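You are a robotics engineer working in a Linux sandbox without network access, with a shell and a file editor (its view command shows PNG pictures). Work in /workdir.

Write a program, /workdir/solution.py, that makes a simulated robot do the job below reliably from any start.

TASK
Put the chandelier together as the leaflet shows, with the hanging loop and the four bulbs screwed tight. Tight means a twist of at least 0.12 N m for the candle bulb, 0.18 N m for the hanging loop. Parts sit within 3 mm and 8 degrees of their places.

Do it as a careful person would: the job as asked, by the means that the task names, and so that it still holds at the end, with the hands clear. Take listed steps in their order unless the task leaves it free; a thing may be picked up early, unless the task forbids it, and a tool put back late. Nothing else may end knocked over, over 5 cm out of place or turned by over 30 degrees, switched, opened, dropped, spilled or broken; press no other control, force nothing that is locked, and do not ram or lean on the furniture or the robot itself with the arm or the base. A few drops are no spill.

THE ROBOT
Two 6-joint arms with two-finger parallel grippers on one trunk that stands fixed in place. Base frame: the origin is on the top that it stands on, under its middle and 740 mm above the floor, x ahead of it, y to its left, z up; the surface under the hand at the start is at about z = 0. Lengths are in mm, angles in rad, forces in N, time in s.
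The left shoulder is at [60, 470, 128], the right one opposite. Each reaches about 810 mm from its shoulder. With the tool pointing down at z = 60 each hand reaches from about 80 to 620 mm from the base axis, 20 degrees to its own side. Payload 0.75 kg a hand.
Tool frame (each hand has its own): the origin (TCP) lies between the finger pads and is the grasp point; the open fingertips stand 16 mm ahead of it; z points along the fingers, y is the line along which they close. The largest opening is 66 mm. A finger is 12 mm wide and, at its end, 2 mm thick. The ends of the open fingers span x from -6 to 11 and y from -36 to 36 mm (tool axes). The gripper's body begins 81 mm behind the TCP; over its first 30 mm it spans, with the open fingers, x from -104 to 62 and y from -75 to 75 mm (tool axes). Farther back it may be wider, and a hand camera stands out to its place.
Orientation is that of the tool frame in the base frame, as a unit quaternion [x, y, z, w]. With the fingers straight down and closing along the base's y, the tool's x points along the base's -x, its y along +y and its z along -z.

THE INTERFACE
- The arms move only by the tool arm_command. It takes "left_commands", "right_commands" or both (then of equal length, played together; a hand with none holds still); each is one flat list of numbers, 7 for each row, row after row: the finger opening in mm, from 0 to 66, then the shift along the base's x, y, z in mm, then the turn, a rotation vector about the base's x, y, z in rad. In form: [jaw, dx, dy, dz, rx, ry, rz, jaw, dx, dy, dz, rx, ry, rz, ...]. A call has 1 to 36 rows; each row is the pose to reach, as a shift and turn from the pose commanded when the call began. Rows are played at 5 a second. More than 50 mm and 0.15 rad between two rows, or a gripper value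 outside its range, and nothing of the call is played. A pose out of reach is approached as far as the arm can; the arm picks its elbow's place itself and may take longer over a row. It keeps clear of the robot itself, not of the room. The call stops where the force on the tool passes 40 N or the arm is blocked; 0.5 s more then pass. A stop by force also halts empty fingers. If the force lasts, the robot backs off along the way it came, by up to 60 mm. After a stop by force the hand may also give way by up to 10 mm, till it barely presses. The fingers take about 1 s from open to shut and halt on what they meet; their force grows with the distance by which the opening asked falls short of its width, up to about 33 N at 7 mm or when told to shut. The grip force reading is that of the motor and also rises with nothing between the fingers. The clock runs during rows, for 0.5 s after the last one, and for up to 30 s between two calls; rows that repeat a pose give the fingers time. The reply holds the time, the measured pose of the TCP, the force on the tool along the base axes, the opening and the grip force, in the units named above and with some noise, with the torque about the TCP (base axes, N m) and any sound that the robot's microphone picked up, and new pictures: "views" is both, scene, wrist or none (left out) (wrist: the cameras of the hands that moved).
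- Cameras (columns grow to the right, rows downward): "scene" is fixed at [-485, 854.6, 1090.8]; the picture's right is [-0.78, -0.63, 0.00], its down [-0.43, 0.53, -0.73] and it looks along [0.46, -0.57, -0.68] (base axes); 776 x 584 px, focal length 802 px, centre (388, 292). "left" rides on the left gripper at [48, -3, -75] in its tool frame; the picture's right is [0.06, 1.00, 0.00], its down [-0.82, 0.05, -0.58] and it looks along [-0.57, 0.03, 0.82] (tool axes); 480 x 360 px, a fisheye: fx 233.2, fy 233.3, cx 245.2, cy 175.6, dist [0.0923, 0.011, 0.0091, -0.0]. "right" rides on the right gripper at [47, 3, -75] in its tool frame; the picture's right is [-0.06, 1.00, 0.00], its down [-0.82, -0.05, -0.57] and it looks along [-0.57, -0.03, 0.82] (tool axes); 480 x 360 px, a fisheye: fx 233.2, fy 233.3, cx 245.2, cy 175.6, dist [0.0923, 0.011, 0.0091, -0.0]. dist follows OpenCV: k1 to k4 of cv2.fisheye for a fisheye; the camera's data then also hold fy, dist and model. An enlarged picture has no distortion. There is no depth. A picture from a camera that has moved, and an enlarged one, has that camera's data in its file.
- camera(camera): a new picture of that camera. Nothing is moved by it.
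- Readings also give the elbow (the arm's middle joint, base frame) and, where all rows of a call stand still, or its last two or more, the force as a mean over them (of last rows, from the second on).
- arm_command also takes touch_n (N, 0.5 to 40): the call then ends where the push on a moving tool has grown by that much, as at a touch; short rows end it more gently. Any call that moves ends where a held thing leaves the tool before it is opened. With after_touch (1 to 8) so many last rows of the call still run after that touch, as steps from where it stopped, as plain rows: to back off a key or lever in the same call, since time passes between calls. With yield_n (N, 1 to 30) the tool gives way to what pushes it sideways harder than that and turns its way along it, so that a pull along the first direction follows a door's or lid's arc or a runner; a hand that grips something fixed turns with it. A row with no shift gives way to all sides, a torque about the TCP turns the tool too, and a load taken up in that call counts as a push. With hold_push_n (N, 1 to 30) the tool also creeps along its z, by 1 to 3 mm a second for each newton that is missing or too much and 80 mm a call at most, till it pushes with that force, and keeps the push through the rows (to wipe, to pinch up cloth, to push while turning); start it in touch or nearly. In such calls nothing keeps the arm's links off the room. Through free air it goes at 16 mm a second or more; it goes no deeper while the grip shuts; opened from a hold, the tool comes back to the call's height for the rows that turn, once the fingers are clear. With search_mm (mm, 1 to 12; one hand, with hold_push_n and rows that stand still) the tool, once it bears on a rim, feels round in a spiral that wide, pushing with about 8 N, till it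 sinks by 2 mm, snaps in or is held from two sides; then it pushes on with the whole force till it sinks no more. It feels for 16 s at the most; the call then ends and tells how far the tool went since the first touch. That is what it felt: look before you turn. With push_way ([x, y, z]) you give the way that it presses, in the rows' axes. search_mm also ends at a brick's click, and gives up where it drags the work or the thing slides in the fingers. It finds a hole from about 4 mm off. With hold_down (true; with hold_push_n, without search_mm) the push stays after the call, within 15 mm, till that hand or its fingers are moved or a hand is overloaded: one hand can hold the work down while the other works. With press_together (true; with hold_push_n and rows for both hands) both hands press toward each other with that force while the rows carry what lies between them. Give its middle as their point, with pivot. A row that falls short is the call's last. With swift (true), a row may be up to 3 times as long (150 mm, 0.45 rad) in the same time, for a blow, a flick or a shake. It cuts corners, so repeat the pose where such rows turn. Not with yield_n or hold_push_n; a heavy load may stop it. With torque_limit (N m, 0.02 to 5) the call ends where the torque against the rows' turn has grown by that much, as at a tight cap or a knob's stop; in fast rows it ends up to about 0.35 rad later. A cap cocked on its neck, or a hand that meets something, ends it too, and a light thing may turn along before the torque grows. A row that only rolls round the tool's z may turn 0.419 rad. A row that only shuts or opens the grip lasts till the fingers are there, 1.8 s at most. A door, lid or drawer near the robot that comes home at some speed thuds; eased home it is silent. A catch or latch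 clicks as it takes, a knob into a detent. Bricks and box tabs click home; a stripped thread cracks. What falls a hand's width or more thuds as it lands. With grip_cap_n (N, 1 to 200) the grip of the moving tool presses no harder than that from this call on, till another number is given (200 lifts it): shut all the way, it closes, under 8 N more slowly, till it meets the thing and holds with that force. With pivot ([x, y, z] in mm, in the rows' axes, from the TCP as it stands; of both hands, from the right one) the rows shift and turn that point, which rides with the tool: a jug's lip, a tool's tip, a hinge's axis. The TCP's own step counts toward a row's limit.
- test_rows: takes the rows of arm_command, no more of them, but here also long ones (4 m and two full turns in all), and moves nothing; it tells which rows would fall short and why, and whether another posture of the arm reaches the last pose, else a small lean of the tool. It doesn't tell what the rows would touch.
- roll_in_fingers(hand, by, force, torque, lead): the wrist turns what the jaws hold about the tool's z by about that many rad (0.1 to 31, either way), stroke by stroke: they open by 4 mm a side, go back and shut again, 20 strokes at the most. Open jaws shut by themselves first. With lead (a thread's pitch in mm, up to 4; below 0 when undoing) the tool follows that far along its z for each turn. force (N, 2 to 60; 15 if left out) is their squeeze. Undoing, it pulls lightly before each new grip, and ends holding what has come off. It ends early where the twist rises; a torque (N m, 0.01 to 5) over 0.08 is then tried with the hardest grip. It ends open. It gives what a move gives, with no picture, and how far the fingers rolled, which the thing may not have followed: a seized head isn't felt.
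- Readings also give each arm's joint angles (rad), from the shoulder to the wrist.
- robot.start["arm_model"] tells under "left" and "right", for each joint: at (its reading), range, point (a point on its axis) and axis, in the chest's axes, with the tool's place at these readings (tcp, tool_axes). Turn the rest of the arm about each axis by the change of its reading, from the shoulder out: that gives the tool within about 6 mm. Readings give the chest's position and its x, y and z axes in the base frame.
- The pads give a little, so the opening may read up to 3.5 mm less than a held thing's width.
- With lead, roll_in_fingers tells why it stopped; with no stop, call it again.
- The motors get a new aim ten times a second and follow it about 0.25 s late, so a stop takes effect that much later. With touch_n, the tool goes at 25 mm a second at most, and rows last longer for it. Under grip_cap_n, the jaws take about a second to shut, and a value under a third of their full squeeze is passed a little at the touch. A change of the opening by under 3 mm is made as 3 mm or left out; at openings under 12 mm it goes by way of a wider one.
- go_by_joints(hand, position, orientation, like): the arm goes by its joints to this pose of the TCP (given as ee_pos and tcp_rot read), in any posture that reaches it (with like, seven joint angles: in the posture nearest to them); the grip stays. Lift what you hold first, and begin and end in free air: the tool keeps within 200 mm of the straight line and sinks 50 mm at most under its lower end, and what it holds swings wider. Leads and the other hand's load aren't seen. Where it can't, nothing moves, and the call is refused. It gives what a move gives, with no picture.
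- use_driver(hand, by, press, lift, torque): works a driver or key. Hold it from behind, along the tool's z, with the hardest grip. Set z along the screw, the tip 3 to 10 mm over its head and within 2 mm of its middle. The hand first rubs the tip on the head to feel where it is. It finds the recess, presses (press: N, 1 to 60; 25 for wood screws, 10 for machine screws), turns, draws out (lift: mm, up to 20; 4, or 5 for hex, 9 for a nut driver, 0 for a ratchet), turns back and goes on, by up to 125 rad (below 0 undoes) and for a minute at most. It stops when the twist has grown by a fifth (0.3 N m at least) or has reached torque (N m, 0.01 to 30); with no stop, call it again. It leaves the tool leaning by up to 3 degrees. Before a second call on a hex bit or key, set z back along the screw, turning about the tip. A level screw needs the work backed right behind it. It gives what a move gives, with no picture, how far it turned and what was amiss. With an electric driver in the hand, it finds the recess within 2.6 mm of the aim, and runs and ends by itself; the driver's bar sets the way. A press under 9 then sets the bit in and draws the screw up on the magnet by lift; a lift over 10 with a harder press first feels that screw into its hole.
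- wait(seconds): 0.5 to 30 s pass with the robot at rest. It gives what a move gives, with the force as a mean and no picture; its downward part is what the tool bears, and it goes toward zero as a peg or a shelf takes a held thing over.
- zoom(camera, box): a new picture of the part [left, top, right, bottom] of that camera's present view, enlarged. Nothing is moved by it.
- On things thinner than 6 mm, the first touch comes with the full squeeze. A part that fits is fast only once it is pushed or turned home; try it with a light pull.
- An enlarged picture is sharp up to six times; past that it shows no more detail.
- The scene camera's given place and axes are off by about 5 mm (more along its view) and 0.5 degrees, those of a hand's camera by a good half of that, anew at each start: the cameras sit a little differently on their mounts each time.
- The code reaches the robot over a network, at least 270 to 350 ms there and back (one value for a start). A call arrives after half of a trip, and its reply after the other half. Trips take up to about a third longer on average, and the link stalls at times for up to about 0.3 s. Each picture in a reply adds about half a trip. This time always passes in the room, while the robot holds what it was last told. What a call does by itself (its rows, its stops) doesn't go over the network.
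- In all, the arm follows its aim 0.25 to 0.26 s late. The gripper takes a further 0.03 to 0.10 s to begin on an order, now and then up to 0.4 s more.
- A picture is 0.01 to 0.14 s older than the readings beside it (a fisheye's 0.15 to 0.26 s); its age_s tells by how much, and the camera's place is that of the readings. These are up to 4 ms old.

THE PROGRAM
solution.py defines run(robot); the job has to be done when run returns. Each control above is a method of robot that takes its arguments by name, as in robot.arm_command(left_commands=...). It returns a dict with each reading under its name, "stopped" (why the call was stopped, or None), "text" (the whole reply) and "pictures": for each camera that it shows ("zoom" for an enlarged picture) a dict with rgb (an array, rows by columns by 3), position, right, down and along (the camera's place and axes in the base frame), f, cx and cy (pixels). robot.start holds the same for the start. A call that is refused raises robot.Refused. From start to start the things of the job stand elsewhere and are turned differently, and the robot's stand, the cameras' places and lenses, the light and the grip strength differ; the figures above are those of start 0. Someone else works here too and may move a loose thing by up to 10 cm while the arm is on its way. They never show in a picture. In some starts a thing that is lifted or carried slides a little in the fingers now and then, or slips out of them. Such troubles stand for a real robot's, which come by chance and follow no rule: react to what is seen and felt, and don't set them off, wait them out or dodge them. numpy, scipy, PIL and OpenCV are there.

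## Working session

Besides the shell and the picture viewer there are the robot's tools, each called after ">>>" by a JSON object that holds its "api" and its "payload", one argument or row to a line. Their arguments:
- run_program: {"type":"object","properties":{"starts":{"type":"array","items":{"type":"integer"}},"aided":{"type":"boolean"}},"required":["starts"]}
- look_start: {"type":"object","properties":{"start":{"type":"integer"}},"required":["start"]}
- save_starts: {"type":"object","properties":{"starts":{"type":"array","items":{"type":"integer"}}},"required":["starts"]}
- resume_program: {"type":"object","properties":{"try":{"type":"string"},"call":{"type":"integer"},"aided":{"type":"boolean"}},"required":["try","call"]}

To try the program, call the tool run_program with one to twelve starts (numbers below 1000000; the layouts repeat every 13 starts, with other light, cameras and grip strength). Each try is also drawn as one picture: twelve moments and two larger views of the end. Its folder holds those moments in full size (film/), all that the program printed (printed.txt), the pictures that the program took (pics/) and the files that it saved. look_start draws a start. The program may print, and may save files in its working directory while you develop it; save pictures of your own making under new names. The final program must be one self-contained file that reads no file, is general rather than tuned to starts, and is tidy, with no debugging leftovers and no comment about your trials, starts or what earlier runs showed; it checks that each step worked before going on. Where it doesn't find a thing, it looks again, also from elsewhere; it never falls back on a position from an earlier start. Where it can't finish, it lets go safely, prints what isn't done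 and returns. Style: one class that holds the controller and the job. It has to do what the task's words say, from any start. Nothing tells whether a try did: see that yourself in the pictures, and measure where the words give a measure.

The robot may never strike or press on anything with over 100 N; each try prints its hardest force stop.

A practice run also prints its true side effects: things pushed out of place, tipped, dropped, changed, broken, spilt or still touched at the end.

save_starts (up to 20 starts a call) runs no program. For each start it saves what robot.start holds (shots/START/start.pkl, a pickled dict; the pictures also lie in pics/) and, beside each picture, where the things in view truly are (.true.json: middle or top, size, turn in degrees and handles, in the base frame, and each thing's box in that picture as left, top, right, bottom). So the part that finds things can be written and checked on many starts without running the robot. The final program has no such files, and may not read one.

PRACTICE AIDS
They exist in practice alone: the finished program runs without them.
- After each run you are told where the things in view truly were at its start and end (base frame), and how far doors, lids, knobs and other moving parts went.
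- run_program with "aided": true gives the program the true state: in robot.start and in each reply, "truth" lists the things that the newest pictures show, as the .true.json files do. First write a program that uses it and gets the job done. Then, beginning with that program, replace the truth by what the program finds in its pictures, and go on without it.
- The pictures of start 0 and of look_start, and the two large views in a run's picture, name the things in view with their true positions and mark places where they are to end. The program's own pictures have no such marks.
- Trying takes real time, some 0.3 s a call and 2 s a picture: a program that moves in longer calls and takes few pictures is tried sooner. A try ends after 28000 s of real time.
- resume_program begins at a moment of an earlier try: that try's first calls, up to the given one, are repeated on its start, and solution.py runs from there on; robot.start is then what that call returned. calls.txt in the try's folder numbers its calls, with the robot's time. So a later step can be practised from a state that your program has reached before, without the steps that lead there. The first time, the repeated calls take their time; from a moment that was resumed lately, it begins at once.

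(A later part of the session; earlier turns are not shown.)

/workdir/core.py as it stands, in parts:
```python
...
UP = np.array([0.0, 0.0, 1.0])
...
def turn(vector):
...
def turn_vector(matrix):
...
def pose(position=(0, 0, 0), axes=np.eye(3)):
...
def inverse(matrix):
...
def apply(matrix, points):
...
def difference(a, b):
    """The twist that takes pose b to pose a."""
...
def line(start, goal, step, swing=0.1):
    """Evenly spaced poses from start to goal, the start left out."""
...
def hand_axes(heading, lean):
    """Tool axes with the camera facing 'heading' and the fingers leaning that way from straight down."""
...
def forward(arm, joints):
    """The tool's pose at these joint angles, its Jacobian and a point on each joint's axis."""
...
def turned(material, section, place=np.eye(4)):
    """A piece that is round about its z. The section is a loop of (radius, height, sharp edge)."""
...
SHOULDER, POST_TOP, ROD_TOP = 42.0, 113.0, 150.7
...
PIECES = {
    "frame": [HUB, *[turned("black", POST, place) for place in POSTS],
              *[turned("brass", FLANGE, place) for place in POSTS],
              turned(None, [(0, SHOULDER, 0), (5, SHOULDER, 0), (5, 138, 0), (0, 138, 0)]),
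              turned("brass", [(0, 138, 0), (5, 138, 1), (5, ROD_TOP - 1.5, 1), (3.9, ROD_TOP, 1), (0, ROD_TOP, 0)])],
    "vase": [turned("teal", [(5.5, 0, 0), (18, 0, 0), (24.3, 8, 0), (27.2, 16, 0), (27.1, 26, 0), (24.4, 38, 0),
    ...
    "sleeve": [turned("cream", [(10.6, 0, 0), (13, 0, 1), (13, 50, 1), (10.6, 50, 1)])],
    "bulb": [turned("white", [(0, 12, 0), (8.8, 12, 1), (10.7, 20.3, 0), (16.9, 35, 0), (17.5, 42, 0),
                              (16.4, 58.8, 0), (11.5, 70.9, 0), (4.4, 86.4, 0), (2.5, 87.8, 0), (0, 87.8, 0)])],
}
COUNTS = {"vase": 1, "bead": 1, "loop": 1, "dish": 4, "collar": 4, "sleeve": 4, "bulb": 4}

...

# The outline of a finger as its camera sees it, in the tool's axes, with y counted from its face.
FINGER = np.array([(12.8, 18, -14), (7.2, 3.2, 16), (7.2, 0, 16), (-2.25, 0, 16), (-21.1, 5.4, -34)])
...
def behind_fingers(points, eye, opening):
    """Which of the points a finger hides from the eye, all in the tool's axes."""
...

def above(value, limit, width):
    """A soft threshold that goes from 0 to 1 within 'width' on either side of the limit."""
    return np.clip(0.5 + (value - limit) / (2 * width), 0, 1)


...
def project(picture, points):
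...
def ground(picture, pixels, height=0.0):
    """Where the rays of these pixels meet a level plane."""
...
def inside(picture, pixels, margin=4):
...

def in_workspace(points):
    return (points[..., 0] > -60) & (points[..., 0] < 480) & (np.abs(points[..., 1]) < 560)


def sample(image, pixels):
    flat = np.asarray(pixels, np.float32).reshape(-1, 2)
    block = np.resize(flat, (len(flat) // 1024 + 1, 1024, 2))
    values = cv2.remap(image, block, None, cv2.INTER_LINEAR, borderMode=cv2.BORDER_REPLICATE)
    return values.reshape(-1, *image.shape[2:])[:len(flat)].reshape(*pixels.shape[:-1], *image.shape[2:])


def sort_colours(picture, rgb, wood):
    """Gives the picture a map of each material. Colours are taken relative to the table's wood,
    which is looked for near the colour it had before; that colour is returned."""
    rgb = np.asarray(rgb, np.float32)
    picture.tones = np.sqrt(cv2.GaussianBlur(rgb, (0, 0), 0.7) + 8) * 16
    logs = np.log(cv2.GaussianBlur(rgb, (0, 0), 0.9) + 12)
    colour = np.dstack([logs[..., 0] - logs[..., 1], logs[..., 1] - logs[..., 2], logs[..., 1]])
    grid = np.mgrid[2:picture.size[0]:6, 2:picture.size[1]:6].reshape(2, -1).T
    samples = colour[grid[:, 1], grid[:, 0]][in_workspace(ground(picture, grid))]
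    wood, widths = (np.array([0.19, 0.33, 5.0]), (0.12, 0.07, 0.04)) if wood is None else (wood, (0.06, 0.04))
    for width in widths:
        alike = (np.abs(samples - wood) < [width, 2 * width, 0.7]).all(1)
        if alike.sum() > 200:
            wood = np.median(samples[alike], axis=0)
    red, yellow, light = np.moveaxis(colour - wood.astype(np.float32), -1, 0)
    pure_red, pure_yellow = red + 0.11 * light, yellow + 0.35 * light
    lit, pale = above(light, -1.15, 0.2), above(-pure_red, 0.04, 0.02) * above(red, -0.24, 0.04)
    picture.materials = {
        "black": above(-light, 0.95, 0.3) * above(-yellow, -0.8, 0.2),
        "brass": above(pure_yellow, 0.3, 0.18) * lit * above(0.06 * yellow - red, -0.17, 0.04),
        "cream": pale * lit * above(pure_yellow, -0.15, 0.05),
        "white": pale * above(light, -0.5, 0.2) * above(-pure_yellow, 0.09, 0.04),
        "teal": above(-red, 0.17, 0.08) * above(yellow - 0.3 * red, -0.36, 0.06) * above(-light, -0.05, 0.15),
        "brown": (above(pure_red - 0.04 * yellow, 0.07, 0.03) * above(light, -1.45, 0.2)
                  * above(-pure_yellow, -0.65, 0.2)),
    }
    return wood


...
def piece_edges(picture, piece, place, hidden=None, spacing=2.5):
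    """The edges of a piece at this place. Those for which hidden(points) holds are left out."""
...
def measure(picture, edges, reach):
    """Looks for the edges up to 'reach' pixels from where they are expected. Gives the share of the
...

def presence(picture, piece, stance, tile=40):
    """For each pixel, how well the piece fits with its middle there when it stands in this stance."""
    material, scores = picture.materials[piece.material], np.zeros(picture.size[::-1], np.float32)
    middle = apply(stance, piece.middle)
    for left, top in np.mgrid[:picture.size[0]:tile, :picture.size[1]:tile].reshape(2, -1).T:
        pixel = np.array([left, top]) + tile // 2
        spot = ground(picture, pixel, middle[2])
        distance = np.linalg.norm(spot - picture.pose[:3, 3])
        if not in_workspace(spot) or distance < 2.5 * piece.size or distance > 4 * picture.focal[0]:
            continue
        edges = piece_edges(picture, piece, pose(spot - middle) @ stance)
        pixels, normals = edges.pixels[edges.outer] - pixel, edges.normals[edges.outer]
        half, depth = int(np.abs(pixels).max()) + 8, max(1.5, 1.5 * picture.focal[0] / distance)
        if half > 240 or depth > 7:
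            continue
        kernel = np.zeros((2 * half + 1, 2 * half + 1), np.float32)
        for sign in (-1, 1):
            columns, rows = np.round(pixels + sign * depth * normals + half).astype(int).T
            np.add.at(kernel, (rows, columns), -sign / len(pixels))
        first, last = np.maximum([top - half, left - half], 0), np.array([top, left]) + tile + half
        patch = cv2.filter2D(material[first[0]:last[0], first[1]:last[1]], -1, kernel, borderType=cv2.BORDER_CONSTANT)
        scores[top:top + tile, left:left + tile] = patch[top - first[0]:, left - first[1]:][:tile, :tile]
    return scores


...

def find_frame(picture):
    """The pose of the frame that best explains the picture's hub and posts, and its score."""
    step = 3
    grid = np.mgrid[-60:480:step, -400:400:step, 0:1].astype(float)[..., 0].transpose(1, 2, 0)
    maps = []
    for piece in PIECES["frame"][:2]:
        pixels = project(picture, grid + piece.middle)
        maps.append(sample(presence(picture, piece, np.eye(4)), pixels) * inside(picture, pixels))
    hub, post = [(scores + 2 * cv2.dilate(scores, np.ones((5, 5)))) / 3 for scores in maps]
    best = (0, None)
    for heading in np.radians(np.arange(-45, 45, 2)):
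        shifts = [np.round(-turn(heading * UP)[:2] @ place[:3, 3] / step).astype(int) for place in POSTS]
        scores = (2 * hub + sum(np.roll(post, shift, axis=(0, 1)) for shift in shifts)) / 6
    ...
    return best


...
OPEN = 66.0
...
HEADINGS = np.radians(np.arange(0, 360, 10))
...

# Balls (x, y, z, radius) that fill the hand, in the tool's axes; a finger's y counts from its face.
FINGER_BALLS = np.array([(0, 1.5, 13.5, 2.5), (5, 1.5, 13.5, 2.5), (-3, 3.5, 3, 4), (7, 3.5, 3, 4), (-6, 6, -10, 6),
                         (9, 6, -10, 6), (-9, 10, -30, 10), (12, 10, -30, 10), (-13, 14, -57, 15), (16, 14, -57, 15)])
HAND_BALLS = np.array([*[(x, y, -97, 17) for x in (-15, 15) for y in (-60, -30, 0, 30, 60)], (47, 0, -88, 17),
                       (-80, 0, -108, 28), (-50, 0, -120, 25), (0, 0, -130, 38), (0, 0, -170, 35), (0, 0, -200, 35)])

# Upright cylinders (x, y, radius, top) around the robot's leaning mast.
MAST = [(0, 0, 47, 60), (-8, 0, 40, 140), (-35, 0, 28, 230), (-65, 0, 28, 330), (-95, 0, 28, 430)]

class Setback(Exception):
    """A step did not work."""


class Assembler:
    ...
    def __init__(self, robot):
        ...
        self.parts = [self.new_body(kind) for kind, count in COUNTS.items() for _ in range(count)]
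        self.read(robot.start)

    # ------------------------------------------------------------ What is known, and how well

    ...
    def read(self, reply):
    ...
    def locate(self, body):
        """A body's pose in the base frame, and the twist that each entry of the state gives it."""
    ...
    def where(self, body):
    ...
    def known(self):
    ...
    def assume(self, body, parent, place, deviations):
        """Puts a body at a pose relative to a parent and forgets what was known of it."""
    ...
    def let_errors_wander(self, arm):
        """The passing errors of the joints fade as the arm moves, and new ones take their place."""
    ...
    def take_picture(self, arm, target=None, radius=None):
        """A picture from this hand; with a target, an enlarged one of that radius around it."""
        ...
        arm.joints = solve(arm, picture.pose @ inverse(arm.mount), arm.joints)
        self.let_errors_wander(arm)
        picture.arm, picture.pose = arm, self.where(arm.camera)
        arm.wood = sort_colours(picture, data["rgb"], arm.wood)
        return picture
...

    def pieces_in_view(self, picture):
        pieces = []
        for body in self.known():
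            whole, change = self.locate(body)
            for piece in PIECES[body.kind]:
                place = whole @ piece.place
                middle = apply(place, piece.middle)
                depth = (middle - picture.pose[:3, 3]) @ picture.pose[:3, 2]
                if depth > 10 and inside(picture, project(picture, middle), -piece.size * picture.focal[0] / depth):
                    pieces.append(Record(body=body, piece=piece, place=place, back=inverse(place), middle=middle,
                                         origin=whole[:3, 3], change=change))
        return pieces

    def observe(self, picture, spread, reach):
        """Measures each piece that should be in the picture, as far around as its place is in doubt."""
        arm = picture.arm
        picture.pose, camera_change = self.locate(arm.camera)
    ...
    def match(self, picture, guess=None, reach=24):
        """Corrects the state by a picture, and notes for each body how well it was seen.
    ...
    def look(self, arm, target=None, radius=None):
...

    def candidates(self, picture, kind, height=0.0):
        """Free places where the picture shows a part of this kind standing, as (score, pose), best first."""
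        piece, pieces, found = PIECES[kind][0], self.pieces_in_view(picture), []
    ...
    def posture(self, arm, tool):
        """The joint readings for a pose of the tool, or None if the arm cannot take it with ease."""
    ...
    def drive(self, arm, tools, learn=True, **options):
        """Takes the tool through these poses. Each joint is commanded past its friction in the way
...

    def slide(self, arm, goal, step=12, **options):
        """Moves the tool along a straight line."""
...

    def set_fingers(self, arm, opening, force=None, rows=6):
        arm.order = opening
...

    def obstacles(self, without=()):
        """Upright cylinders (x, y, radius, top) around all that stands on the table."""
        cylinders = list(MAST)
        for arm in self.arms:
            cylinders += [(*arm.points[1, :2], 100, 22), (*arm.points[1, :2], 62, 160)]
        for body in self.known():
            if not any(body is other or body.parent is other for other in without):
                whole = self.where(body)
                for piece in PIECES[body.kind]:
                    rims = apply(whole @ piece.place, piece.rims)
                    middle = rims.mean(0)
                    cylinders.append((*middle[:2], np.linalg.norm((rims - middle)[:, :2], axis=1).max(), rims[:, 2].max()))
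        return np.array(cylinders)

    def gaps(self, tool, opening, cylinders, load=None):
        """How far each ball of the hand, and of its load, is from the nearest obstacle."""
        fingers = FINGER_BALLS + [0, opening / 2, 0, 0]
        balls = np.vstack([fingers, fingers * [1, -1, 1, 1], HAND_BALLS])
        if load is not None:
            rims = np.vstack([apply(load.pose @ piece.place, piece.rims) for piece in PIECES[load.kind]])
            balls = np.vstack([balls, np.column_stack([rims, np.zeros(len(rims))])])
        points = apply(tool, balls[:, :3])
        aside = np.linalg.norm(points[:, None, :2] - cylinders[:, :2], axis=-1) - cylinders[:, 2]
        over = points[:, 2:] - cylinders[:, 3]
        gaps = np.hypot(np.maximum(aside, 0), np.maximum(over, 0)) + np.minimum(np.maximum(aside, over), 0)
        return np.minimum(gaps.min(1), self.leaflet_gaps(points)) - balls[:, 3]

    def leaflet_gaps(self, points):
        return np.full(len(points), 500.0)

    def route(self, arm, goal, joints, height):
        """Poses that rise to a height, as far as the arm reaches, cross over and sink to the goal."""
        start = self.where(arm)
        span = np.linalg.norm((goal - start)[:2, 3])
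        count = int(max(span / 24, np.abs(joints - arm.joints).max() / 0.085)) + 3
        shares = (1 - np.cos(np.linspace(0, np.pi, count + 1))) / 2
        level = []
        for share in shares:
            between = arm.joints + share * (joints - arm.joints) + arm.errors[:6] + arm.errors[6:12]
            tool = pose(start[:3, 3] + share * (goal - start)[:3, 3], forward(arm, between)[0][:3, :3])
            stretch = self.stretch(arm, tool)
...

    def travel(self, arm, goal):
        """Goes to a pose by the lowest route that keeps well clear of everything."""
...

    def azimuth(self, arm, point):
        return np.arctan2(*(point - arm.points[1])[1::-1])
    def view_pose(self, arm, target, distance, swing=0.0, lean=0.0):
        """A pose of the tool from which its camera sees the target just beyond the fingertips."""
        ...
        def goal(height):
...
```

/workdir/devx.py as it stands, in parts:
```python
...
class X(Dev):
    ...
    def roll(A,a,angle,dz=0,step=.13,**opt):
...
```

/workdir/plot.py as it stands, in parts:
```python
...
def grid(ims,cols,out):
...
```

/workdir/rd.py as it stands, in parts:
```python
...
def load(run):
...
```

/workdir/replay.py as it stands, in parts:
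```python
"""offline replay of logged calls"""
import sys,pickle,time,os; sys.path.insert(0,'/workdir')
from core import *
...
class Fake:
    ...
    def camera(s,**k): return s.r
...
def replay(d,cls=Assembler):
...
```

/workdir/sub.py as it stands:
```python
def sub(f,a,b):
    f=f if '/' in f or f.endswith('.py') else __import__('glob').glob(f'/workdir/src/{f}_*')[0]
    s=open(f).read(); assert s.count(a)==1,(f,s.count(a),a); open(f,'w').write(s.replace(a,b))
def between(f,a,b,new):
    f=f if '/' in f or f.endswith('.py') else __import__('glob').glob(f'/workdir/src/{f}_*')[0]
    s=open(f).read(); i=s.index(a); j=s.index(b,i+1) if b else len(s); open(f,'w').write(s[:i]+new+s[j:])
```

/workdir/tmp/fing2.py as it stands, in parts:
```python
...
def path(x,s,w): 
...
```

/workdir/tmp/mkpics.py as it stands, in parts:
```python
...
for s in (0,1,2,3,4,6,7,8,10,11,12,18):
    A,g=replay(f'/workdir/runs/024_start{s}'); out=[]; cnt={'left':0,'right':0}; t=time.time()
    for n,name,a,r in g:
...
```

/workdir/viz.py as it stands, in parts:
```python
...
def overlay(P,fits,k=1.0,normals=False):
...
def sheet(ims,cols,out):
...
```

```bash
cd /workdir
python - <<'E'
import sys; sys.path.insert(0,'/workdir')
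from sub import *
# shapes
between('p2','    "bulb": [turned("white"','}\nCOUNTS','''    "bulb": [turned("white", [(0, 13.5, 0), (8.8, 13.5, 1), (10.6, 21.4, 0), (14.9, 31.4, 0), (16.8, 36.4, 0),
                              (17.5, 43.4, 0), (16.3, 59.4, 0), (10.8, 73.4, 0), (4.6, 86.3, 0), (2.5, 88, 0), (0, 88, 0)]),
             turned("white", [(0, 0, 0), (3, 0, 0), (5.65, 2.5, 0), (5.65, 13.5, 0), (0, 13.5, 0)])],
''')
between('p2','COUNTS = ','# The outline of a finger','''COUNTS = {"bulb": 4, "vase": 1, "dish": 4, "loop": 1, "bead": 1, "collar": 4, "sleeve": 4}
IN_RACK = 6.0

# How each kind is held: its width, the height on it that is gripped, where that lies in the tool's axes,
# the force, and how far above its seat it is let go.
GRIPS = {
    "vase": Record(width=54.4, height=23, point=(2, 0, 10), force=25, drop=1),
    "bead": Record(width=34.6, height=14, point=(2, 0, 7), force=25, drop=1),
    "loop": Record(width=26.8, height=10, point=(0.5, 0, 10.5), force=30, drop=-1),
    "dish": Record(width=58.0, height=12, point=(2, 0, 7.5), force=22, drop=1),
    "collar": Record(width=32.4, height=10, point=(2, 0, 9.5), force=25, drop=7),
    "sleeve": Record(width=26.0, height=34, point=(2, 0, 4), force=15, drop=1),
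    "bulb": Record(width=35.0, height=45, point=(0.5, 0, 4), force=22, drop=-1),
    "post": Record(width=19.0, height=90, point=(2, 0, 4), force=20, drop=0),
}

# The threads: the height of the part when it is screwed home, the pitch, and the twist to stop at in N m.
THREADS = {"loop": Record(home=138.0, pitch=1.5, twist=0.27), "bulb": Record(home=98.0, pitch=2.54, twist=0.17)}

# The leaflet's steps: the kind of part, the rod or post, the height where it enters, the height where it rests.
STEPS = ([(kind, np.eye(4), ROD_TOP, rest) for kind, rest in (("vase", 42), ("bead", 110), ("loop", 145.7))]
         + [(kind, post, POST_TOP, rest) for kind, rest in (("dish", 42), ("collar", 44.3), ("sleeve", 60.3), ("bulb", 106))
            for post in POSTS])
LEAFLET = Record(width=420.0, length=297.0, slope=np.radians(50))

# A cone around a finger, from its tip backward, for when the other hand's camera sees it.
FINGER_CONE = turned(None, [(0, 0, 0), (6, 0, 0), (26, 76, 0), (0, 76, 0)])

''')
# pictures
sub('p3','''    logs = np.log(''','''    across, down = (cv2.Sobel(picture.tones, cv2.CV_32F, *order, scale=1 / 8) for order in ((1, 0), (0, 1)))
    slopes = (across + 1j * down) ** 2
    picture.grain = slopes.sum(2) / (np.abs(slopes).sum(2) + 25)
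    logs = np.log(''')
between('p3','def presence(','def find_frame','''def presence(picture, piece, stance, tile=60):
    """For each pixel, how well colour and edges fit the piece with its middle there, standing in
    this stance. It is NaN where the picture cannot tell."""
    layers = picture.materials[piece.material], picture.grain.real, picture.grain.imag
    middle, scores = apply(stance, piece.middle), np.full(picture.size[::-1], np.nan, np.float32)
    for left, top in np.mgrid[:picture.size[0]:tile, :picture.size[1]:tile].reshape(2, -1).T:
        pixel = np.array([left, top]) + tile // 2
        spot = ground(picture, pixel, middle[2])
        distance = np.linalg.norm(spot - picture.pose[:3, 3])
        if not 2.5 * piece.size < distance < 2.5 * picture.focal[0]:
            continue
        half = int(1.5 * piece.size * picture.focal[0] / distance) + 10
        first, last = np.maximum([top - half, left - half], 0), np.array([top, left]) + tile + half
        window = np.s_[first[0]:last[0], first[1]:last[1]]
        scores[top:top + tile, left:left + tile] = 0
        if (layers[0][window] > 0.4).sum() < 12:
            continue
        edges = piece_edges(picture, piece, pose(spot - middle) @ stance, spacing=1.5)
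        kernels = np.zeros((3, 2 * half + 1, 2 * half + 1), np.float32)
        depth = max(1.5, 1.5 * picture.focal[0] / distance)
        weights = np.where(edges.outer, 1, 0.6)
        grain = (edges.normals @ [1, 1j]) ** 2 * weights / weights.sum()
        inward = edges.outer / edges.outer.sum()
        for layer, offset, values in ((0, -depth, inward), (0, depth, -inward), (1, 0, grain.real), (2, 0, grain.imag)):
            cells = np.round(edges.pixels - pixel + offset * edges.normals).clip(-half, half).astype(int) + half
            np.add.at(kernels[layer], (cells[:, 1], cells[:, 0]), values)
        colour, *sides = (cv2.filter2D(layer[window], -1, kernel, borderType=cv2.BORDER_CONSTANT)
                          for layer, kernel in zip(layers, kernels))
        patch = np.maximum(sum(sides), 0) * (0.3 + np.maximum(colour, 0))
        scores[top:top + tile, left:left + tile] = patch[top - first[0]:, left - first[1]:][:tile, :tile]
    return scores


def on_table(picture, image, height):
    """The image's values for the points at this height above the table; NaN where they are out of sight."""
    points, to_tool = TABLE + height * UP, picture.mount @ inverse(picture.pose)
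    pixels = project(picture, points)
    hidden = behind_fingers(apply(to_tool, points.reshape(-1, 3)), picture.mount[:3, 3], picture.opening)
    return np.where(inside(picture, pixels, 12) & ~hidden.reshape(TABLE.shape[:2]), sample(image, pixels), np.nan)


def fused(maps):
    """The mean of maps of the table, held down where few of them have a value."""
    total = sum(cv2.dilate(np.nan_to_num(scores), np.ones((3, 3))) * np.isfinite(scores) for scores in maps)
    return total / (np.isfinite(maps).sum(0) + 0.7)


''')
between('p3','def find_frame',None,'''def best_pose(headings, scores_for):
    """The best score on the maps of the table that scores_for(heading) gives, and the pose there."""
    best = (0, None)
    for heading in headings:
        scores = scores_for(heading)
        if scores.max() > best[0]:
            best = scores.max(), pose(TABLE.reshape(-1, 3)[scores.argmax()], turn(heading * UP))
    return best


def find_frame(picture):
    """The score and pose of the frame that best explains the picture's hub and posts."""
    maps = [np.nan_to_num(on_table(picture, presence(picture, piece, np.eye(4)), piece.middle[2]))
            for piece in PIECES["frame"][:2]]
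    hub, post = [(scores + 2 * cv2.dilate(scores, np.ones((7, 7)))) / 3 for scores in maps]

    def scores_for(heading):
        shifts = [np.round(-turn(heading * UP)[:2] @ place[:3, 3] / CELL).astype(int) for place in POSTS]
        return (2 * hub + sum(np.roll(post, shift, axis=(0, 1)) for shift in shifts)) / 6

    return best_pose(np.radians(np.arange(-45, 45, 2)), scores_for)


def find_leaflet(pictures):
    """The score and pose of the middle of the leaflet's foot, with x pointing away from the reader."""
    white = fused([on_table(picture, picture.materials["white"], 0) for picture in pictures]).astype(np.float32)
    cells = np.mgrid[-130:131, -130:131].transpose(1, 2, 0) * CELL

    def scores_for(heading):
        behind, aside = np.moveaxis(cells @ turn(heading * UP)[:2, :2], -1, 0)
        depth = np.minimum(behind, LEAFLET.width / 2 - np.abs(aside))
        kernel = np.sign(depth) * (np.abs(depth) < 15) * (behind < 60)
        return cv2.filter2D(white, -1, kernel / (kernel > 0).sum(), borderType=cv2.BORDER_CONSTANT)

    return best_pose(np.radians(np.arange(-40, 41, 2)), scores_for)
''')
sub('p3','''def above(value''','''CELL = 2.0
TABLE = np.mgrid[-90:520:CELL, -600:600:CELL, 0:1][..., 0].transpose(1, 2, 0)


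def above(value''')
between('p3','def in_workspace','def sample','')
sub('p3','''    samples = colour[grid[:, 1], grid[:, 0]][in_workspace(ground(picture, grid))]
''','''    x, y, _ = ground(picture, grid).T
    samples = colour[grid[:, 1], grid[:, 0]][(x > -60) & (x < 480) & (np.abs(y) < 560)]
''')
# estimate
sub('p5','''        self.read(robot.start)

''','''        self.fixtures = MAST + [(*arm.points[1, :2], radius, -50, top) for arm in self.arms for radius, top in FOOT]
        self.leaflet = None
        self.read(robot.start)

    def other(self, arm):
        return self.arms[arm is self.arms[0]]

''')
sub('p5','''        self.let_errors_wander(arm)
        picture.arm, picture.pose = arm, self.where(arm.camera)
''','''        for hand in self.arms:
            self.let_errors_wander(hand)
        picture.arm, picture.joints, picture.opening, picture.maps = arm, arm.joints, arm.opening, {}
        picture.pose, picture.mount = self.where(arm.camera), arm.camera.pose
''')
between('p5','    def pieces_in_view','    def observe','''    def pieces_in_view(self, picture):
        other, pieces = self.other(picture.arm), []
        fingers = [Record(**{**vars(FINGER_CONE), "place": pose((2.5, side * (other.opening / 2 + 2), 17),
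                                                                turn([np.pi + 0.2 * side, 0, 0]))}) for side in (-1, 1)]
        for body in [*self.known(), other]:
            whole, change = self.locate(body)
            for piece in PIECES.get(body.kind, fingers):
                place = whole @ piece.place
                middle = apply(place, piece.middle)
                depth = (middle - picture.pose[:3, 3]) @ picture.pose[:3, 2]
                if depth > 10 and inside(picture, project(picture, middle), -piece.size * picture.focal[0] / depth):
                    pieces.append(Record(body=body, piece=piece, place=place, back=inverse(place), middle=middle,
                                         origin=whole[:3, 3], change=change))
        return pieces

''')
between('p5','\n    def candidates',None,'')
between('p4','# Upright cylinders','\n\nclass Setback','''# Upright cylinders (x, y, radius, bottom, top) around the robot's leaning mast, and (radius, top) of an arm's foot.
MAST = [(0, 0, 47, -50, 60), (-8, 0, 40, 60, 140), (-35, 0, 28, 140, 230), (-65, 0, 28, 230, 330), (-95, 0, 28, 330, 430)]
FOOT = [(100, 22), (62, 160)]
''')
E
python - <<'E'
import sys; sys.path.insert(0,'/workdir')
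from sub import *
between('p6','    def obstacles','    def route','''    def obstacles(self, without=()):
        """Upright cylinders (x, y, radius, bottom, top) around all that stands on the table."""
        cylinders = list(self.fixtures)
        for body in self.known():
            if not any(body is other or body.parent is other for other in without):
                whole = self.where(body)
                for piece in PIECES[body.kind]:
                    rims = apply(whole @ piece.place, piece.rims)
                    middle = rims.mean(0)
                    radius = np.linalg.norm((rims - middle)[:, :2], axis=1).max()
                    cylinders.append((*middle[:2], radius, -50, rims[:, 2].max()))
                if body is self.frame:
                    cylinders += [(*apply(whole, share * post[:3, 3])[:2], 10, -50, SHOULDER)
                                  for post in POSTS for share in (0.4, 0.6, 0.8)]
        return np.array(cylinders)

    def balls(self, tool, opening, load=None):
        """Balls (x, y, z, radius) that fill a hand at this pose, and its load."""
        fingers = FINGER_BALLS + [0, opening / 2, 0, 0]
        balls = np.vstack([fingers, fingers * [1, -1, 1, 1], HAND_BALLS])
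        if load is not None:
            rims = np.vstack([apply(load.pose @ piece.place, piece.rims) for piece in PIECES[load.kind]])
            balls = np.vstack([balls, np.column_stack([rims, np.zeros(len(rims))])])
        return np.column_stack([apply(tool, balls[:, :3]), balls[:, 3]])

    def limbs(self, arm):
        """Cylinders around an arm's hand and forearm."""
        points = forward(arm, arm.joints)[2]
        forearm = np.column_stack([np.linspace(points[2], points[4], 6), np.full(6, 35)])
        x, y, z, radius = np.vstack([self.balls(self.where(arm), arm.opening, arm.load), forearm]).T
        return np.column_stack([x, y, radius, z - radius, z + radius])

    def room(self, points, cylinders):
        """How far each point is from the nearest cylinder, or from the leaflet."""
        aside = np.linalg.norm(points[:, None, :2] - cylinders[:, :2], axis=-1) - cylinders[:, 2]
        over = np.maximum(points[:, 2:] - cylinders[:, 4], cylinders[:, 3] - points[:, 2:])
        room = (np.hypot(np.maximum(aside, 0), np.maximum(over, 0)) + np.minimum(np.maximum(aside, over), 0)).min(1)
        if self.leaflet is None:
            return room
        along, aside, off = apply(inverse(self.leaflet @ pose(axes=turn([0, -LEAFLET.slope, 0]))), points).T
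        beyond = np.maximum([-along, along - LEAFLET.length, np.abs(aside) - LEAFLET.width / 2, off], 0)
        return np.minimum(room, np.linalg.norm(beyond, axis=0))

    def gaps(self, tool, opening, cylinders, load=None):
        """How far each ball of the hand, and of its load, is from the nearest obstacle."""
        balls = self.balls(tool, opening, load)
        return self.room(balls[:, :3], cylinders) - balls[:, 3]

''')
between('p6','    def travel','    def azimuth','''    def travel(self, arm, goal, first=True, lowest=90):
        """Goes to a pose by the lowest route that keeps well clear of everything. If this arm
        comes first, the other one makes way for it."""
        joints, other, routes = self.posture(arm, goal), self.other(arm), []
        if joints is None:
            raise Setback(f"the {arm.name} arm cannot reach {goal[:3, 3].round()}")
        first = first and other.order > 0
        cylinders = self.obstacles([arm]) if first else np.vstack([self.obstacles([arm, other]), self.limbs(other)])
        for height in range(lowest, 340, 30):
            up, across, down = self.route(arm, goal, joints, height)
            gap = min(self.gaps(tool, arm.opening, cylinders, arm.load).min() for tool in across)
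            routes.append((min(round(gap), 35), -height, up + across + down))
            if gap >= 35:
                break
        route = max(routes, key=lambda entry: entry[:2])[2]
        limbs = self.limbs(other) - [0, 0, 0, 0, -120]
        if first and min(self.balls_apart(self.balls(tool, OPEN), limbs) for tool in route) < 40:
            self.park(other)
        self.move(arm, route)

    def balls_apart(self, balls, cylinders):
        return (np.linalg.norm(balls[:, None, :2] - cylinders[:, :2], axis=-1) - cylinders[:, 2] - balls[:, 3:]).min()

    def move(self, arm, tools, **options):
        """Drives through free air, where nothing should stop the arm."""
        reply = self.drive(arm, tools, **options)
        if reply["stopped"]:
            raise Setback(f"the {arm.name} arm was stopped: {reply['stopped']}")

    def park(self, arm, lowest=90):
        self.travel(arm, pose((260, np.sign(arm.points[1, 1]) * 430, 240), hand_axes(0, 0)), False, lowest)

''')
sub('p6','''        limbs = self.limbs(other) - [0, 0, 0, 0, -120]
        if first and min(self.balls_apart(self.balls(tool, OPEN), limbs) for tool in route) < 40:
            self.park(other)
        self.move(arm, route)

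    def balls_apart(self, balls, cylinders):
        return (np.linalg.norm(balls[:, None, :2] - cylinders[:, :2], axis=-1) - cylinders[:, 2] - balls[:, 3:]).min()
''','''        balls, limbs = np.vstack([self.balls(tool, OPEN) for tool in route]), self.limbs(other)
        apart = np.linalg.norm(balls[:, None, :2] - limbs[:, :2], axis=-1) - limbs[:, 2] - balls[:, 3:]
        if first and apart.min() < 30:
            self.park(other)
        self.move(arm, route)
''')
between('p6','    def slide','    def set_fingers','''    def slide(self, arm, goal, step=12):
        """Moves the tool along a straight line."""
        self.move(arm, line(self.where(arm), goal, step))

    def press(self, arm, goal, step, **options):
        """Moves the tool along a straight line on which it may meet something."""
        return self.drive(arm, line(self.where(arm), goal, step), learn=False, **options)

    def settle(self, arm, goal, tolerance, tries=6):
        """Brings the tool to rest at a pose, to within the tolerance sideways."""
        for _ in range(tries):
            miss = difference(goal, self.where(arm))
            if np.hypot(*miss[:2]) < tolerance and abs(miss[2]) < 1.5 and np.linalg.norm(miss[3:]) < 0.02:
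                break
            self.slide(arm, goal)

''')
E
cat > src/p7_survey.py <<'E'
    # ------------------------------------------------------------ Finding things

    def views(self, arm, entries):
        """Takes the hand to each of these views (target, distance, swing, lean) that it can reach."""
        for target, distance, swing, lean in entries:
            tool = self.view_pose(arm, target, distance, swing * np.sign(arm.points[1, 1]), lean)
            if self.posture(arm, tool) is not None and self.gaps(tool, OPEN, self.obstacles([arm])).min() > 20:
                self.travel(arm, tool, lowest=90 if self.leaflet is not None else 180)
                yield tool

    def find_frame_from(self, arm):
        """Finds the frame, wherever it stands, and sees it from three sides. This also measures
        the errors of the arm. Gives the pictures that showed it."""
        pictures = []
        for distance, swing, lean in FRAME_VIEWS:
            middle = np.array([190.0, 0, 0]) if self.frame.pose is None else self.frame.pose[:3, 3]
            for _ in self.views(arm, [(middle + 60 * UP, distance, swing, lean)]):
                picture = self.take_picture(arm)
                score, place = find_frame(picture)
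                if score > 0.22:
                    if self.frame.pose is None:
                        self.assume(self.frame, None, place, [40, 40, 0.3, 0.002, 0.002, 0.2])
                    quarters = round(difference(self.frame.pose, place)[5] / (np.pi / 2))
                    self.match(picture, (self.frame, place @ pose(axes=turn(quarters * np.pi / 2 * UP))))
                    pictures += [picture] * bool(self.frame.seen > 0.5)
            if len(pictures) == 3:
                break
        if len(pictures) < 2:
            raise Setback(f"the {arm.name} camera does not find the frame")
        return pictures

    def scan(self, arm, turned_by=0.0):
        """Pictures of an arm's half of the table."""
        side = np.sign(arm.points[1, 1])
        entries = [(np.array([x, side * y, 10.0]), 330, swing + turned_by, lean) for x, y, swing, lean in TABLE_VIEWS]
        return [self.look(arm) for _ in self.views(arm, entries)]

    def survey(self):
        """Finds the frame, the leaflet and the parts."""
        pictures = []
        for arm in self.arms:
            self.park(arm, 290)
        for arm in self.arms:
            pictures += self.find_frame_from(arm) + self.scan(arm)
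            self.park(arm, 180)
        for picture in pictures:
            arm = picture.arm
            tool = pose(arm.errors[12:]) @ forward(arm, picture.joints + arm.errors[:6])[0]
            picture.pose, picture.mount = tool @ arm.camera.pose, arm.camera.pose
        score, place = find_leaflet(pictures)
        self.leaflet = place if score > 0.3 else None
        self.spot(pictures)
        self.search(pictures=pictures)
        self.fixtures += [(*part.pose[:2, 3], 34, -50, 20) for part in self.loose("bulb")]

    def loose(self, kind=None):
        """The parts that are known to be on the table."""
        return [part for part in self.parts if part.pose is not None and part.parent is None and kind in (None, part.kind)]

    def missing(self):
        return [part for part in self.parts if part.pose is None]

    def spot(self, pictures):
        """Gives the missing parts the free places where the pictures show such a part best."""
        for part in self.missing():
            piece, stance = PIECES[part.kind][0], pose(IN_RACK * UP * (part.kind == "bulb"))
            middle = apply(stance, piece.middle)
            for picture in pictures:
                if part.kind not in picture.maps:
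                    picture.maps[part.kind] = on_table(picture, presence(picture, piece, stance), middle[2])
            scores = fused([picture.maps[part.kind] for picture in pictures])
            places, scores = TABLE[scores > 0.23], scores[scores > 0.23]
            free = self.room(places + middle, self.obstacles()) > GRIPS[part.kind].width / 2 - 5
            if free.any():
                place = pose(places[free][scores[free].argmax()]) @ stance
                if part.kind == "loop":
                    place = max((place @ pose(axes=turn(heading * UP)) for heading in HEADINGS[:18]),
                                key=lambda turned_place: self.ring_fit(pictures, turned_place))
                self.assume(part, None, place, [4, 4, 0.2, 0.002, 0.002, 0.15 * (part.kind == "loop")])

    def ring_fit(self, pictures, place):
        """How well the pictures show the loop's ring when the loop has this pose."""
        ring, total = PIECES["loop"][1], 0
        for picture in pictures:
            if np.isfinite(picture.maps["loop"][tuple(((place[:2, 3] - TABLE[0, 0, :2]) // CELL).astype(int))]):
                total += measure(picture, piece_edges(picture, ring, place @ ring.place, spacing=1.5), 3).share ** 2
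        return total

    def search(self, near=None, pictures=()):
        """Looks for the missing parts, first around a place and then all over the table."""
        pictures = list(pictures)
        arms = self.arms if near is None else sorted(self.arms, key=lambda arm: np.linalg.norm(arm.points[1] - near))
        if near is not None:
            entries = [(near * [1, 1, 0], 300, swing, lean) for swing, lean in ((-0.9, -0.2), (0, -0.1), (0.9, -0.2))]
            pictures += [self.look(arms[0]) for _ in self.views(arms[0], entries)]
            self.spot(pictures)
        for turned_by in (0.5, -0.5):
            for arm in arms:
                if self.missing():
                    pictures += self.scan(arm, turned_by)
                    self.spot(pictures)

E
python - <<'E'
import sys; sys.path.insert(0,'/workdir')
from sub import *
sub('p4','''
# Balls (x''','''
# Views of the frame (distance, swing, lean) and of an arm's half of the table (x, y, swing, lean).
FRAME_VIEWS = [(400, 0, 0.3), (330, 0.8, 0.25), (300, -0.7, 0.1), (360, -0.3, 0.4), (340, 0.4, 0.1), (430, 0.3, 0.45)]
TABLE_VIEWS = [(90, 220, -0.9, -0.1), (130, 330, -1.2, -0.3), (330, 420, -0.2, -0.1), (290, 300, 0, -0.1),
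               (300, 200, 0.9, 0.15)]

# Balls (x''')
E
cat build.sh; ./build.sh
cat > tmp/ev2.py <<'E'
import sys; sys.path.insert(0,'/workdir')
from replay import *
import core
ims=[]
for s in map(int,sys.argv[1:]):
    A,g=replay(f'/workdir/runs/024_start{s}'); pictures=[]; cnt={'left':0,'right':0}; t=time.time(); sc=[]
    for n,name,a,r in g:
        cnt[a.name]+=1
        if cnt[a.name]<=3:
            P=A.take_picture(a); score,place=find_frame(P); sc.append(round(float(score),2))
            if A.frame.pose is None: A.assume(A.frame,None,place,[40,40,.3,.002,.002,.2])
            A.match(P,(A.frame,place)); sc.append(round(float(A.frame.seen),1)); pictures.append(P)
        elif name=='camera': pictures.append(A.look(a))
    for P in pictures:
        arm=P.arm; tool=pose(arm.errors[12:])@forward(arm,P.joints+arm.errors[:6])[0]; P.pose,P.mount=tool@arm.camera.pose,arm.camera.pose
    t1=time.time(); score,A.leaflet=find_leaflet(pictures); t2=time.time(); A.spot(pictures); off=A.frame.pose[:2,3]-[185,30]
    print(s,sc,'leaflet',round(float(score),2),A.leaflet[:2,3],round(np.degrees(turn_vector(A.leaflet[:3,:3])[2])),'t',round(t1-t,1),round(t2-t1,1),round(time.time()-t2,1))
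    print('   ',[(b.kind[:2],None if b.pose is None else round(float(min(np.linalg.norm(b.pose[:2,3]-off-t[1:]) for t in A.T if t[0]==b.kind)))) for b in A.parts if b.kind!='loop'])
    lp=[b for b in A.parts if b.kind=='loop'][0]; print('    loop',None if lp.pose is None else (lp.pose[:2,3],round(np.degrees(np.arctan2(lp.pose[1,0],lp.pose[0,0])))))
    pickle.dump({k:v for k,v in A.__dict__.items() if k!='robot'},open(f'/workdir/tmp/st{s}.pkl','wb'))
    if lp.pose is not None:
        P=min((P for P in pictures if P.arm.name=='right'),key=lambda P:np.linalg.norm(project(P,lp.pose[:3,3])-[240,100])); u=project(P,lp.pose[:3,3]+25*UP).astype(int)
        im=viz.overlay(P,[piece_edges(P,pc,lp.pose@pc.place,spacing=1) for pc in PIECES['loop']],4); im=np.pad(im,((120,120),(120,120),(0,0))); ims.append(im[u[1]*4:u[1]*4+240,u[0]*4:u[0]*4+240])
viz.sheet(ims,6,f'/workdir/tmp/l{sys.argv[1]}.png')
E
python tmp/ev2.py 0 1 2 3 4 6 > tmp/o1 2>&1 & python tmp/ev2.py 7 8 10 11 12 18 > tmp/o2 2>&1; wait; cat tmp/o1 tmp/o2 | sed "s/[(']//g; s/),/;/g"; python -c "
import viz,numpy as np
from PIL import Image
viz.sheet([np.array(Image.open(f'tmp/l{k}.png')) for k in (0,7)],1,'tmp/a.png')"
```

```text
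#!/bin/bash
cd /workdir; cat src/p[0-9]_*.py > core.py
0 [0.57, 0.9, 0.43, 0.9, 0.47, 0.9, 0.34, 0.9, 0.44, 0.9, 0.5, 0.8] leaflet 0.67 [-90. 212.] 0 t 9.8 2.2 31.6
    [bu, 5; bu, 5; bu, 1; bu, 2; va, 2; di, None; di, None; di, None; di, None; be, 5; co, 2; co, None; co, None; co, None; sl, 4; sl, 6; sl, 3; sl, 1)]
    loop array[  50., -330.]; 80)
1 [0.38, 0.9, 0.44, 0.9, 0.5, 0.9, 0.33, 0.9, 0.42, 0.9, 0.46, 0.9] leaflet 0.71 [336.  40.] 10 t 15.1 1.2 24.0
    [bu, 2; bu, 2; bu, 2; bu, 1; va, 1; di, 2; di, 2; di, 2; di, 2; be, 3; co, 1; co, 0; co, 2; co, 1; sl, 1; sl, 1; sl, 2; sl, 1)]
    loop array[   0., -272.]; 60)
2 [0.6, 0.9, 0.44, 0.9, 0.45, 0.9, 0.39, 0.7, 0.42, 0.8, 0.43, 0.8] leaflet 0.66 [-90. 210.] 0 t 10.3 4.7 27.6
    [bu, 2; bu, 2; bu, 2; bu, 2; va, 2; di, None; di, None; di, None; di, None; be, 2; co, None; co, None; co, None; co, None; sl, 4; sl, 1; sl, 2; sl, 2)]
    loop array[ -18., -224.]; 110)
3 [0.53, 0.6, 0.38, 0.7, 0.37, 0.7, 0.36, 0.8, 0.45, 0.9, 0.47, 0.8] leaflet 0.71 [406.  36.] -2 t 8.0 1.6 28.5
    [bu, 5; bu, 2; bu, 3; bu, 1; va, 1; di, 1; di, 3; di, 2; di, 1; be, 4; co, 1; co, 2; co, 1; co, 1; sl, 2; sl, 2; sl, 2; sl, 1)]
    loop array[  30., -336.]; 60)
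4 [0.65, 0.9, 0.42, 0.9, 0.46, 0.9, 0.45, 0.8, 0.43, 0.8, 0.42, 0.8] leaflet 0.7 [352. 116.] 8 t 11.2 2.0 32.1
    [bu, 6; bu, 6; bu, 5; bu, 3; va, 4; di, 1; di, 2; di, 1; di, 3; be, 3; co, 4; co, 5; co, 2; co, 5; sl, 6; sl, 2; sl, 4; sl, 2)]
    loop array[ 132., -268.]; 90)
6 [0.49, 0.9, 0.41, 0.9, 0.48, 0.9, 0.42, 0.8, 0.45, 0.9, 0.47, 0.8] leaflet 0.65 [-90. 212.] 0 t 6.2 2.8 30.4
    [bu, 6; bu, 4; bu, 4; bu, 2; va, 3; di, None; di, None; di, None; di, None; be, 6; co, None; co, None; co, None; co, None; sl, 4; sl, 2; sl, 2; sl, 4)]
    loop array[ 128., -354.]; 100)
7 [0.43, 0.7, 0.33, 0.7, 0.41, 0.7, 0.38, 0.8, 0.41, 0.9, 0.51, 0.8] leaflet 0.71 [352.  74.] 0 t 10.4 1.7 31.4
    [bu, 3; bu, 3; bu, 3; bu, 1; va, 3; di, 0; di, 3; di, 0; di, 3; be, 4; co, 0; co, 2; co, 1; co, 1; sl, 4; sl, 3; sl, 3; sl, 4)]
    loop array[  38., -340.]; 90)
8 [0.62, 0.9, 0.42, 0.9, 0.51, 0.9, 0.33, 0.8, 0.41, 0.9, 0.43, 0.8] leaflet 0.69 [402. -32.] 2 t 12.2 3.4 33.1
    [bu, 4; bu, 4; bu, 2; bu, 2; va, 2; di, 2; di, 3; di, 4; di, 3; be, 1; co, 4; co, 7; co, 6; co, 7; sl, 4; sl, 2; sl, 5; sl, 1)]
    loop array[  36., -234.]; 90)
10 [0.57, 0.9, 0.42, 0.9, 0.46, 0.9, 0.46, 0.8, 0.45, 0.9, 0.46, 0.8] leaflet 0.71 [386.  30.] -8 t 6.8 1.5 27.2
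    [bu, 3; bu, 2; bu, 2; bu, 0; va, 1; di, 3; di, 2; di, 4; di, 3; be, 1; co, 1; co, 1; co, 2; co, 1; sl, 2; sl, 2; sl, 1; sl, 2)]
    loop array[ -20., -286.]; 80)
11 [0.52, 0.9, 0.42, 0.9, 0.46, 0.9, 0.39, 0.7, 0.41, 0.8, 0.39, 0.8] leaflet 0.7 [420.  40.] -2 t 8.2 0.8 28.0
    [bu, 1; bu, 1; bu, 1; bu, 1; va, 1; di, 1; di, 1; di, 1; di, 3; be, 2; co, 3; co, 3; co, 3; co, 1; sl, 3; sl, 1; sl, 0; sl, 1)]
    loop array[ 122., -338.]; 60)
12 [0.5, 0.8, 0.43, 0.9, 0.42, 0.9, 0.43, 0.8, 0.43, 0.9, 0.44, 0.8] leaflet 0.74 [416.  10.] 0 t 11.9 2.1 31.4
    [bu, 2; bu, 2; bu, 0; bu, 2; va, 2; di, 4; di, 2; di, 3; di, 1; be, 1; co, 4; co, 1; co, 2; co, 1; sl, 3; sl, 1; sl, 1; sl, 1)]
    loop array[   0., -218.]; 110)
18 [0.51, 0.9, 0.42, 0.9, 0.48, 0.9, 0.46, 0.8, 0.43, 0.8, 0.45, 0.8] leaflet 0.66 [362. 138.] 14 t 8.1 1.2 28.2
    [bu, 3; bu, 2; bu, 6; bu, 4; va, 4; di, 3; di, 3; di, 2; di, 7; be, 1; co, 6; co, 5; co, 3; co, 4; sl, 2; sl, 3; sl, 2; sl, 5)]
    loop array[  64., -334.]; 110)
```

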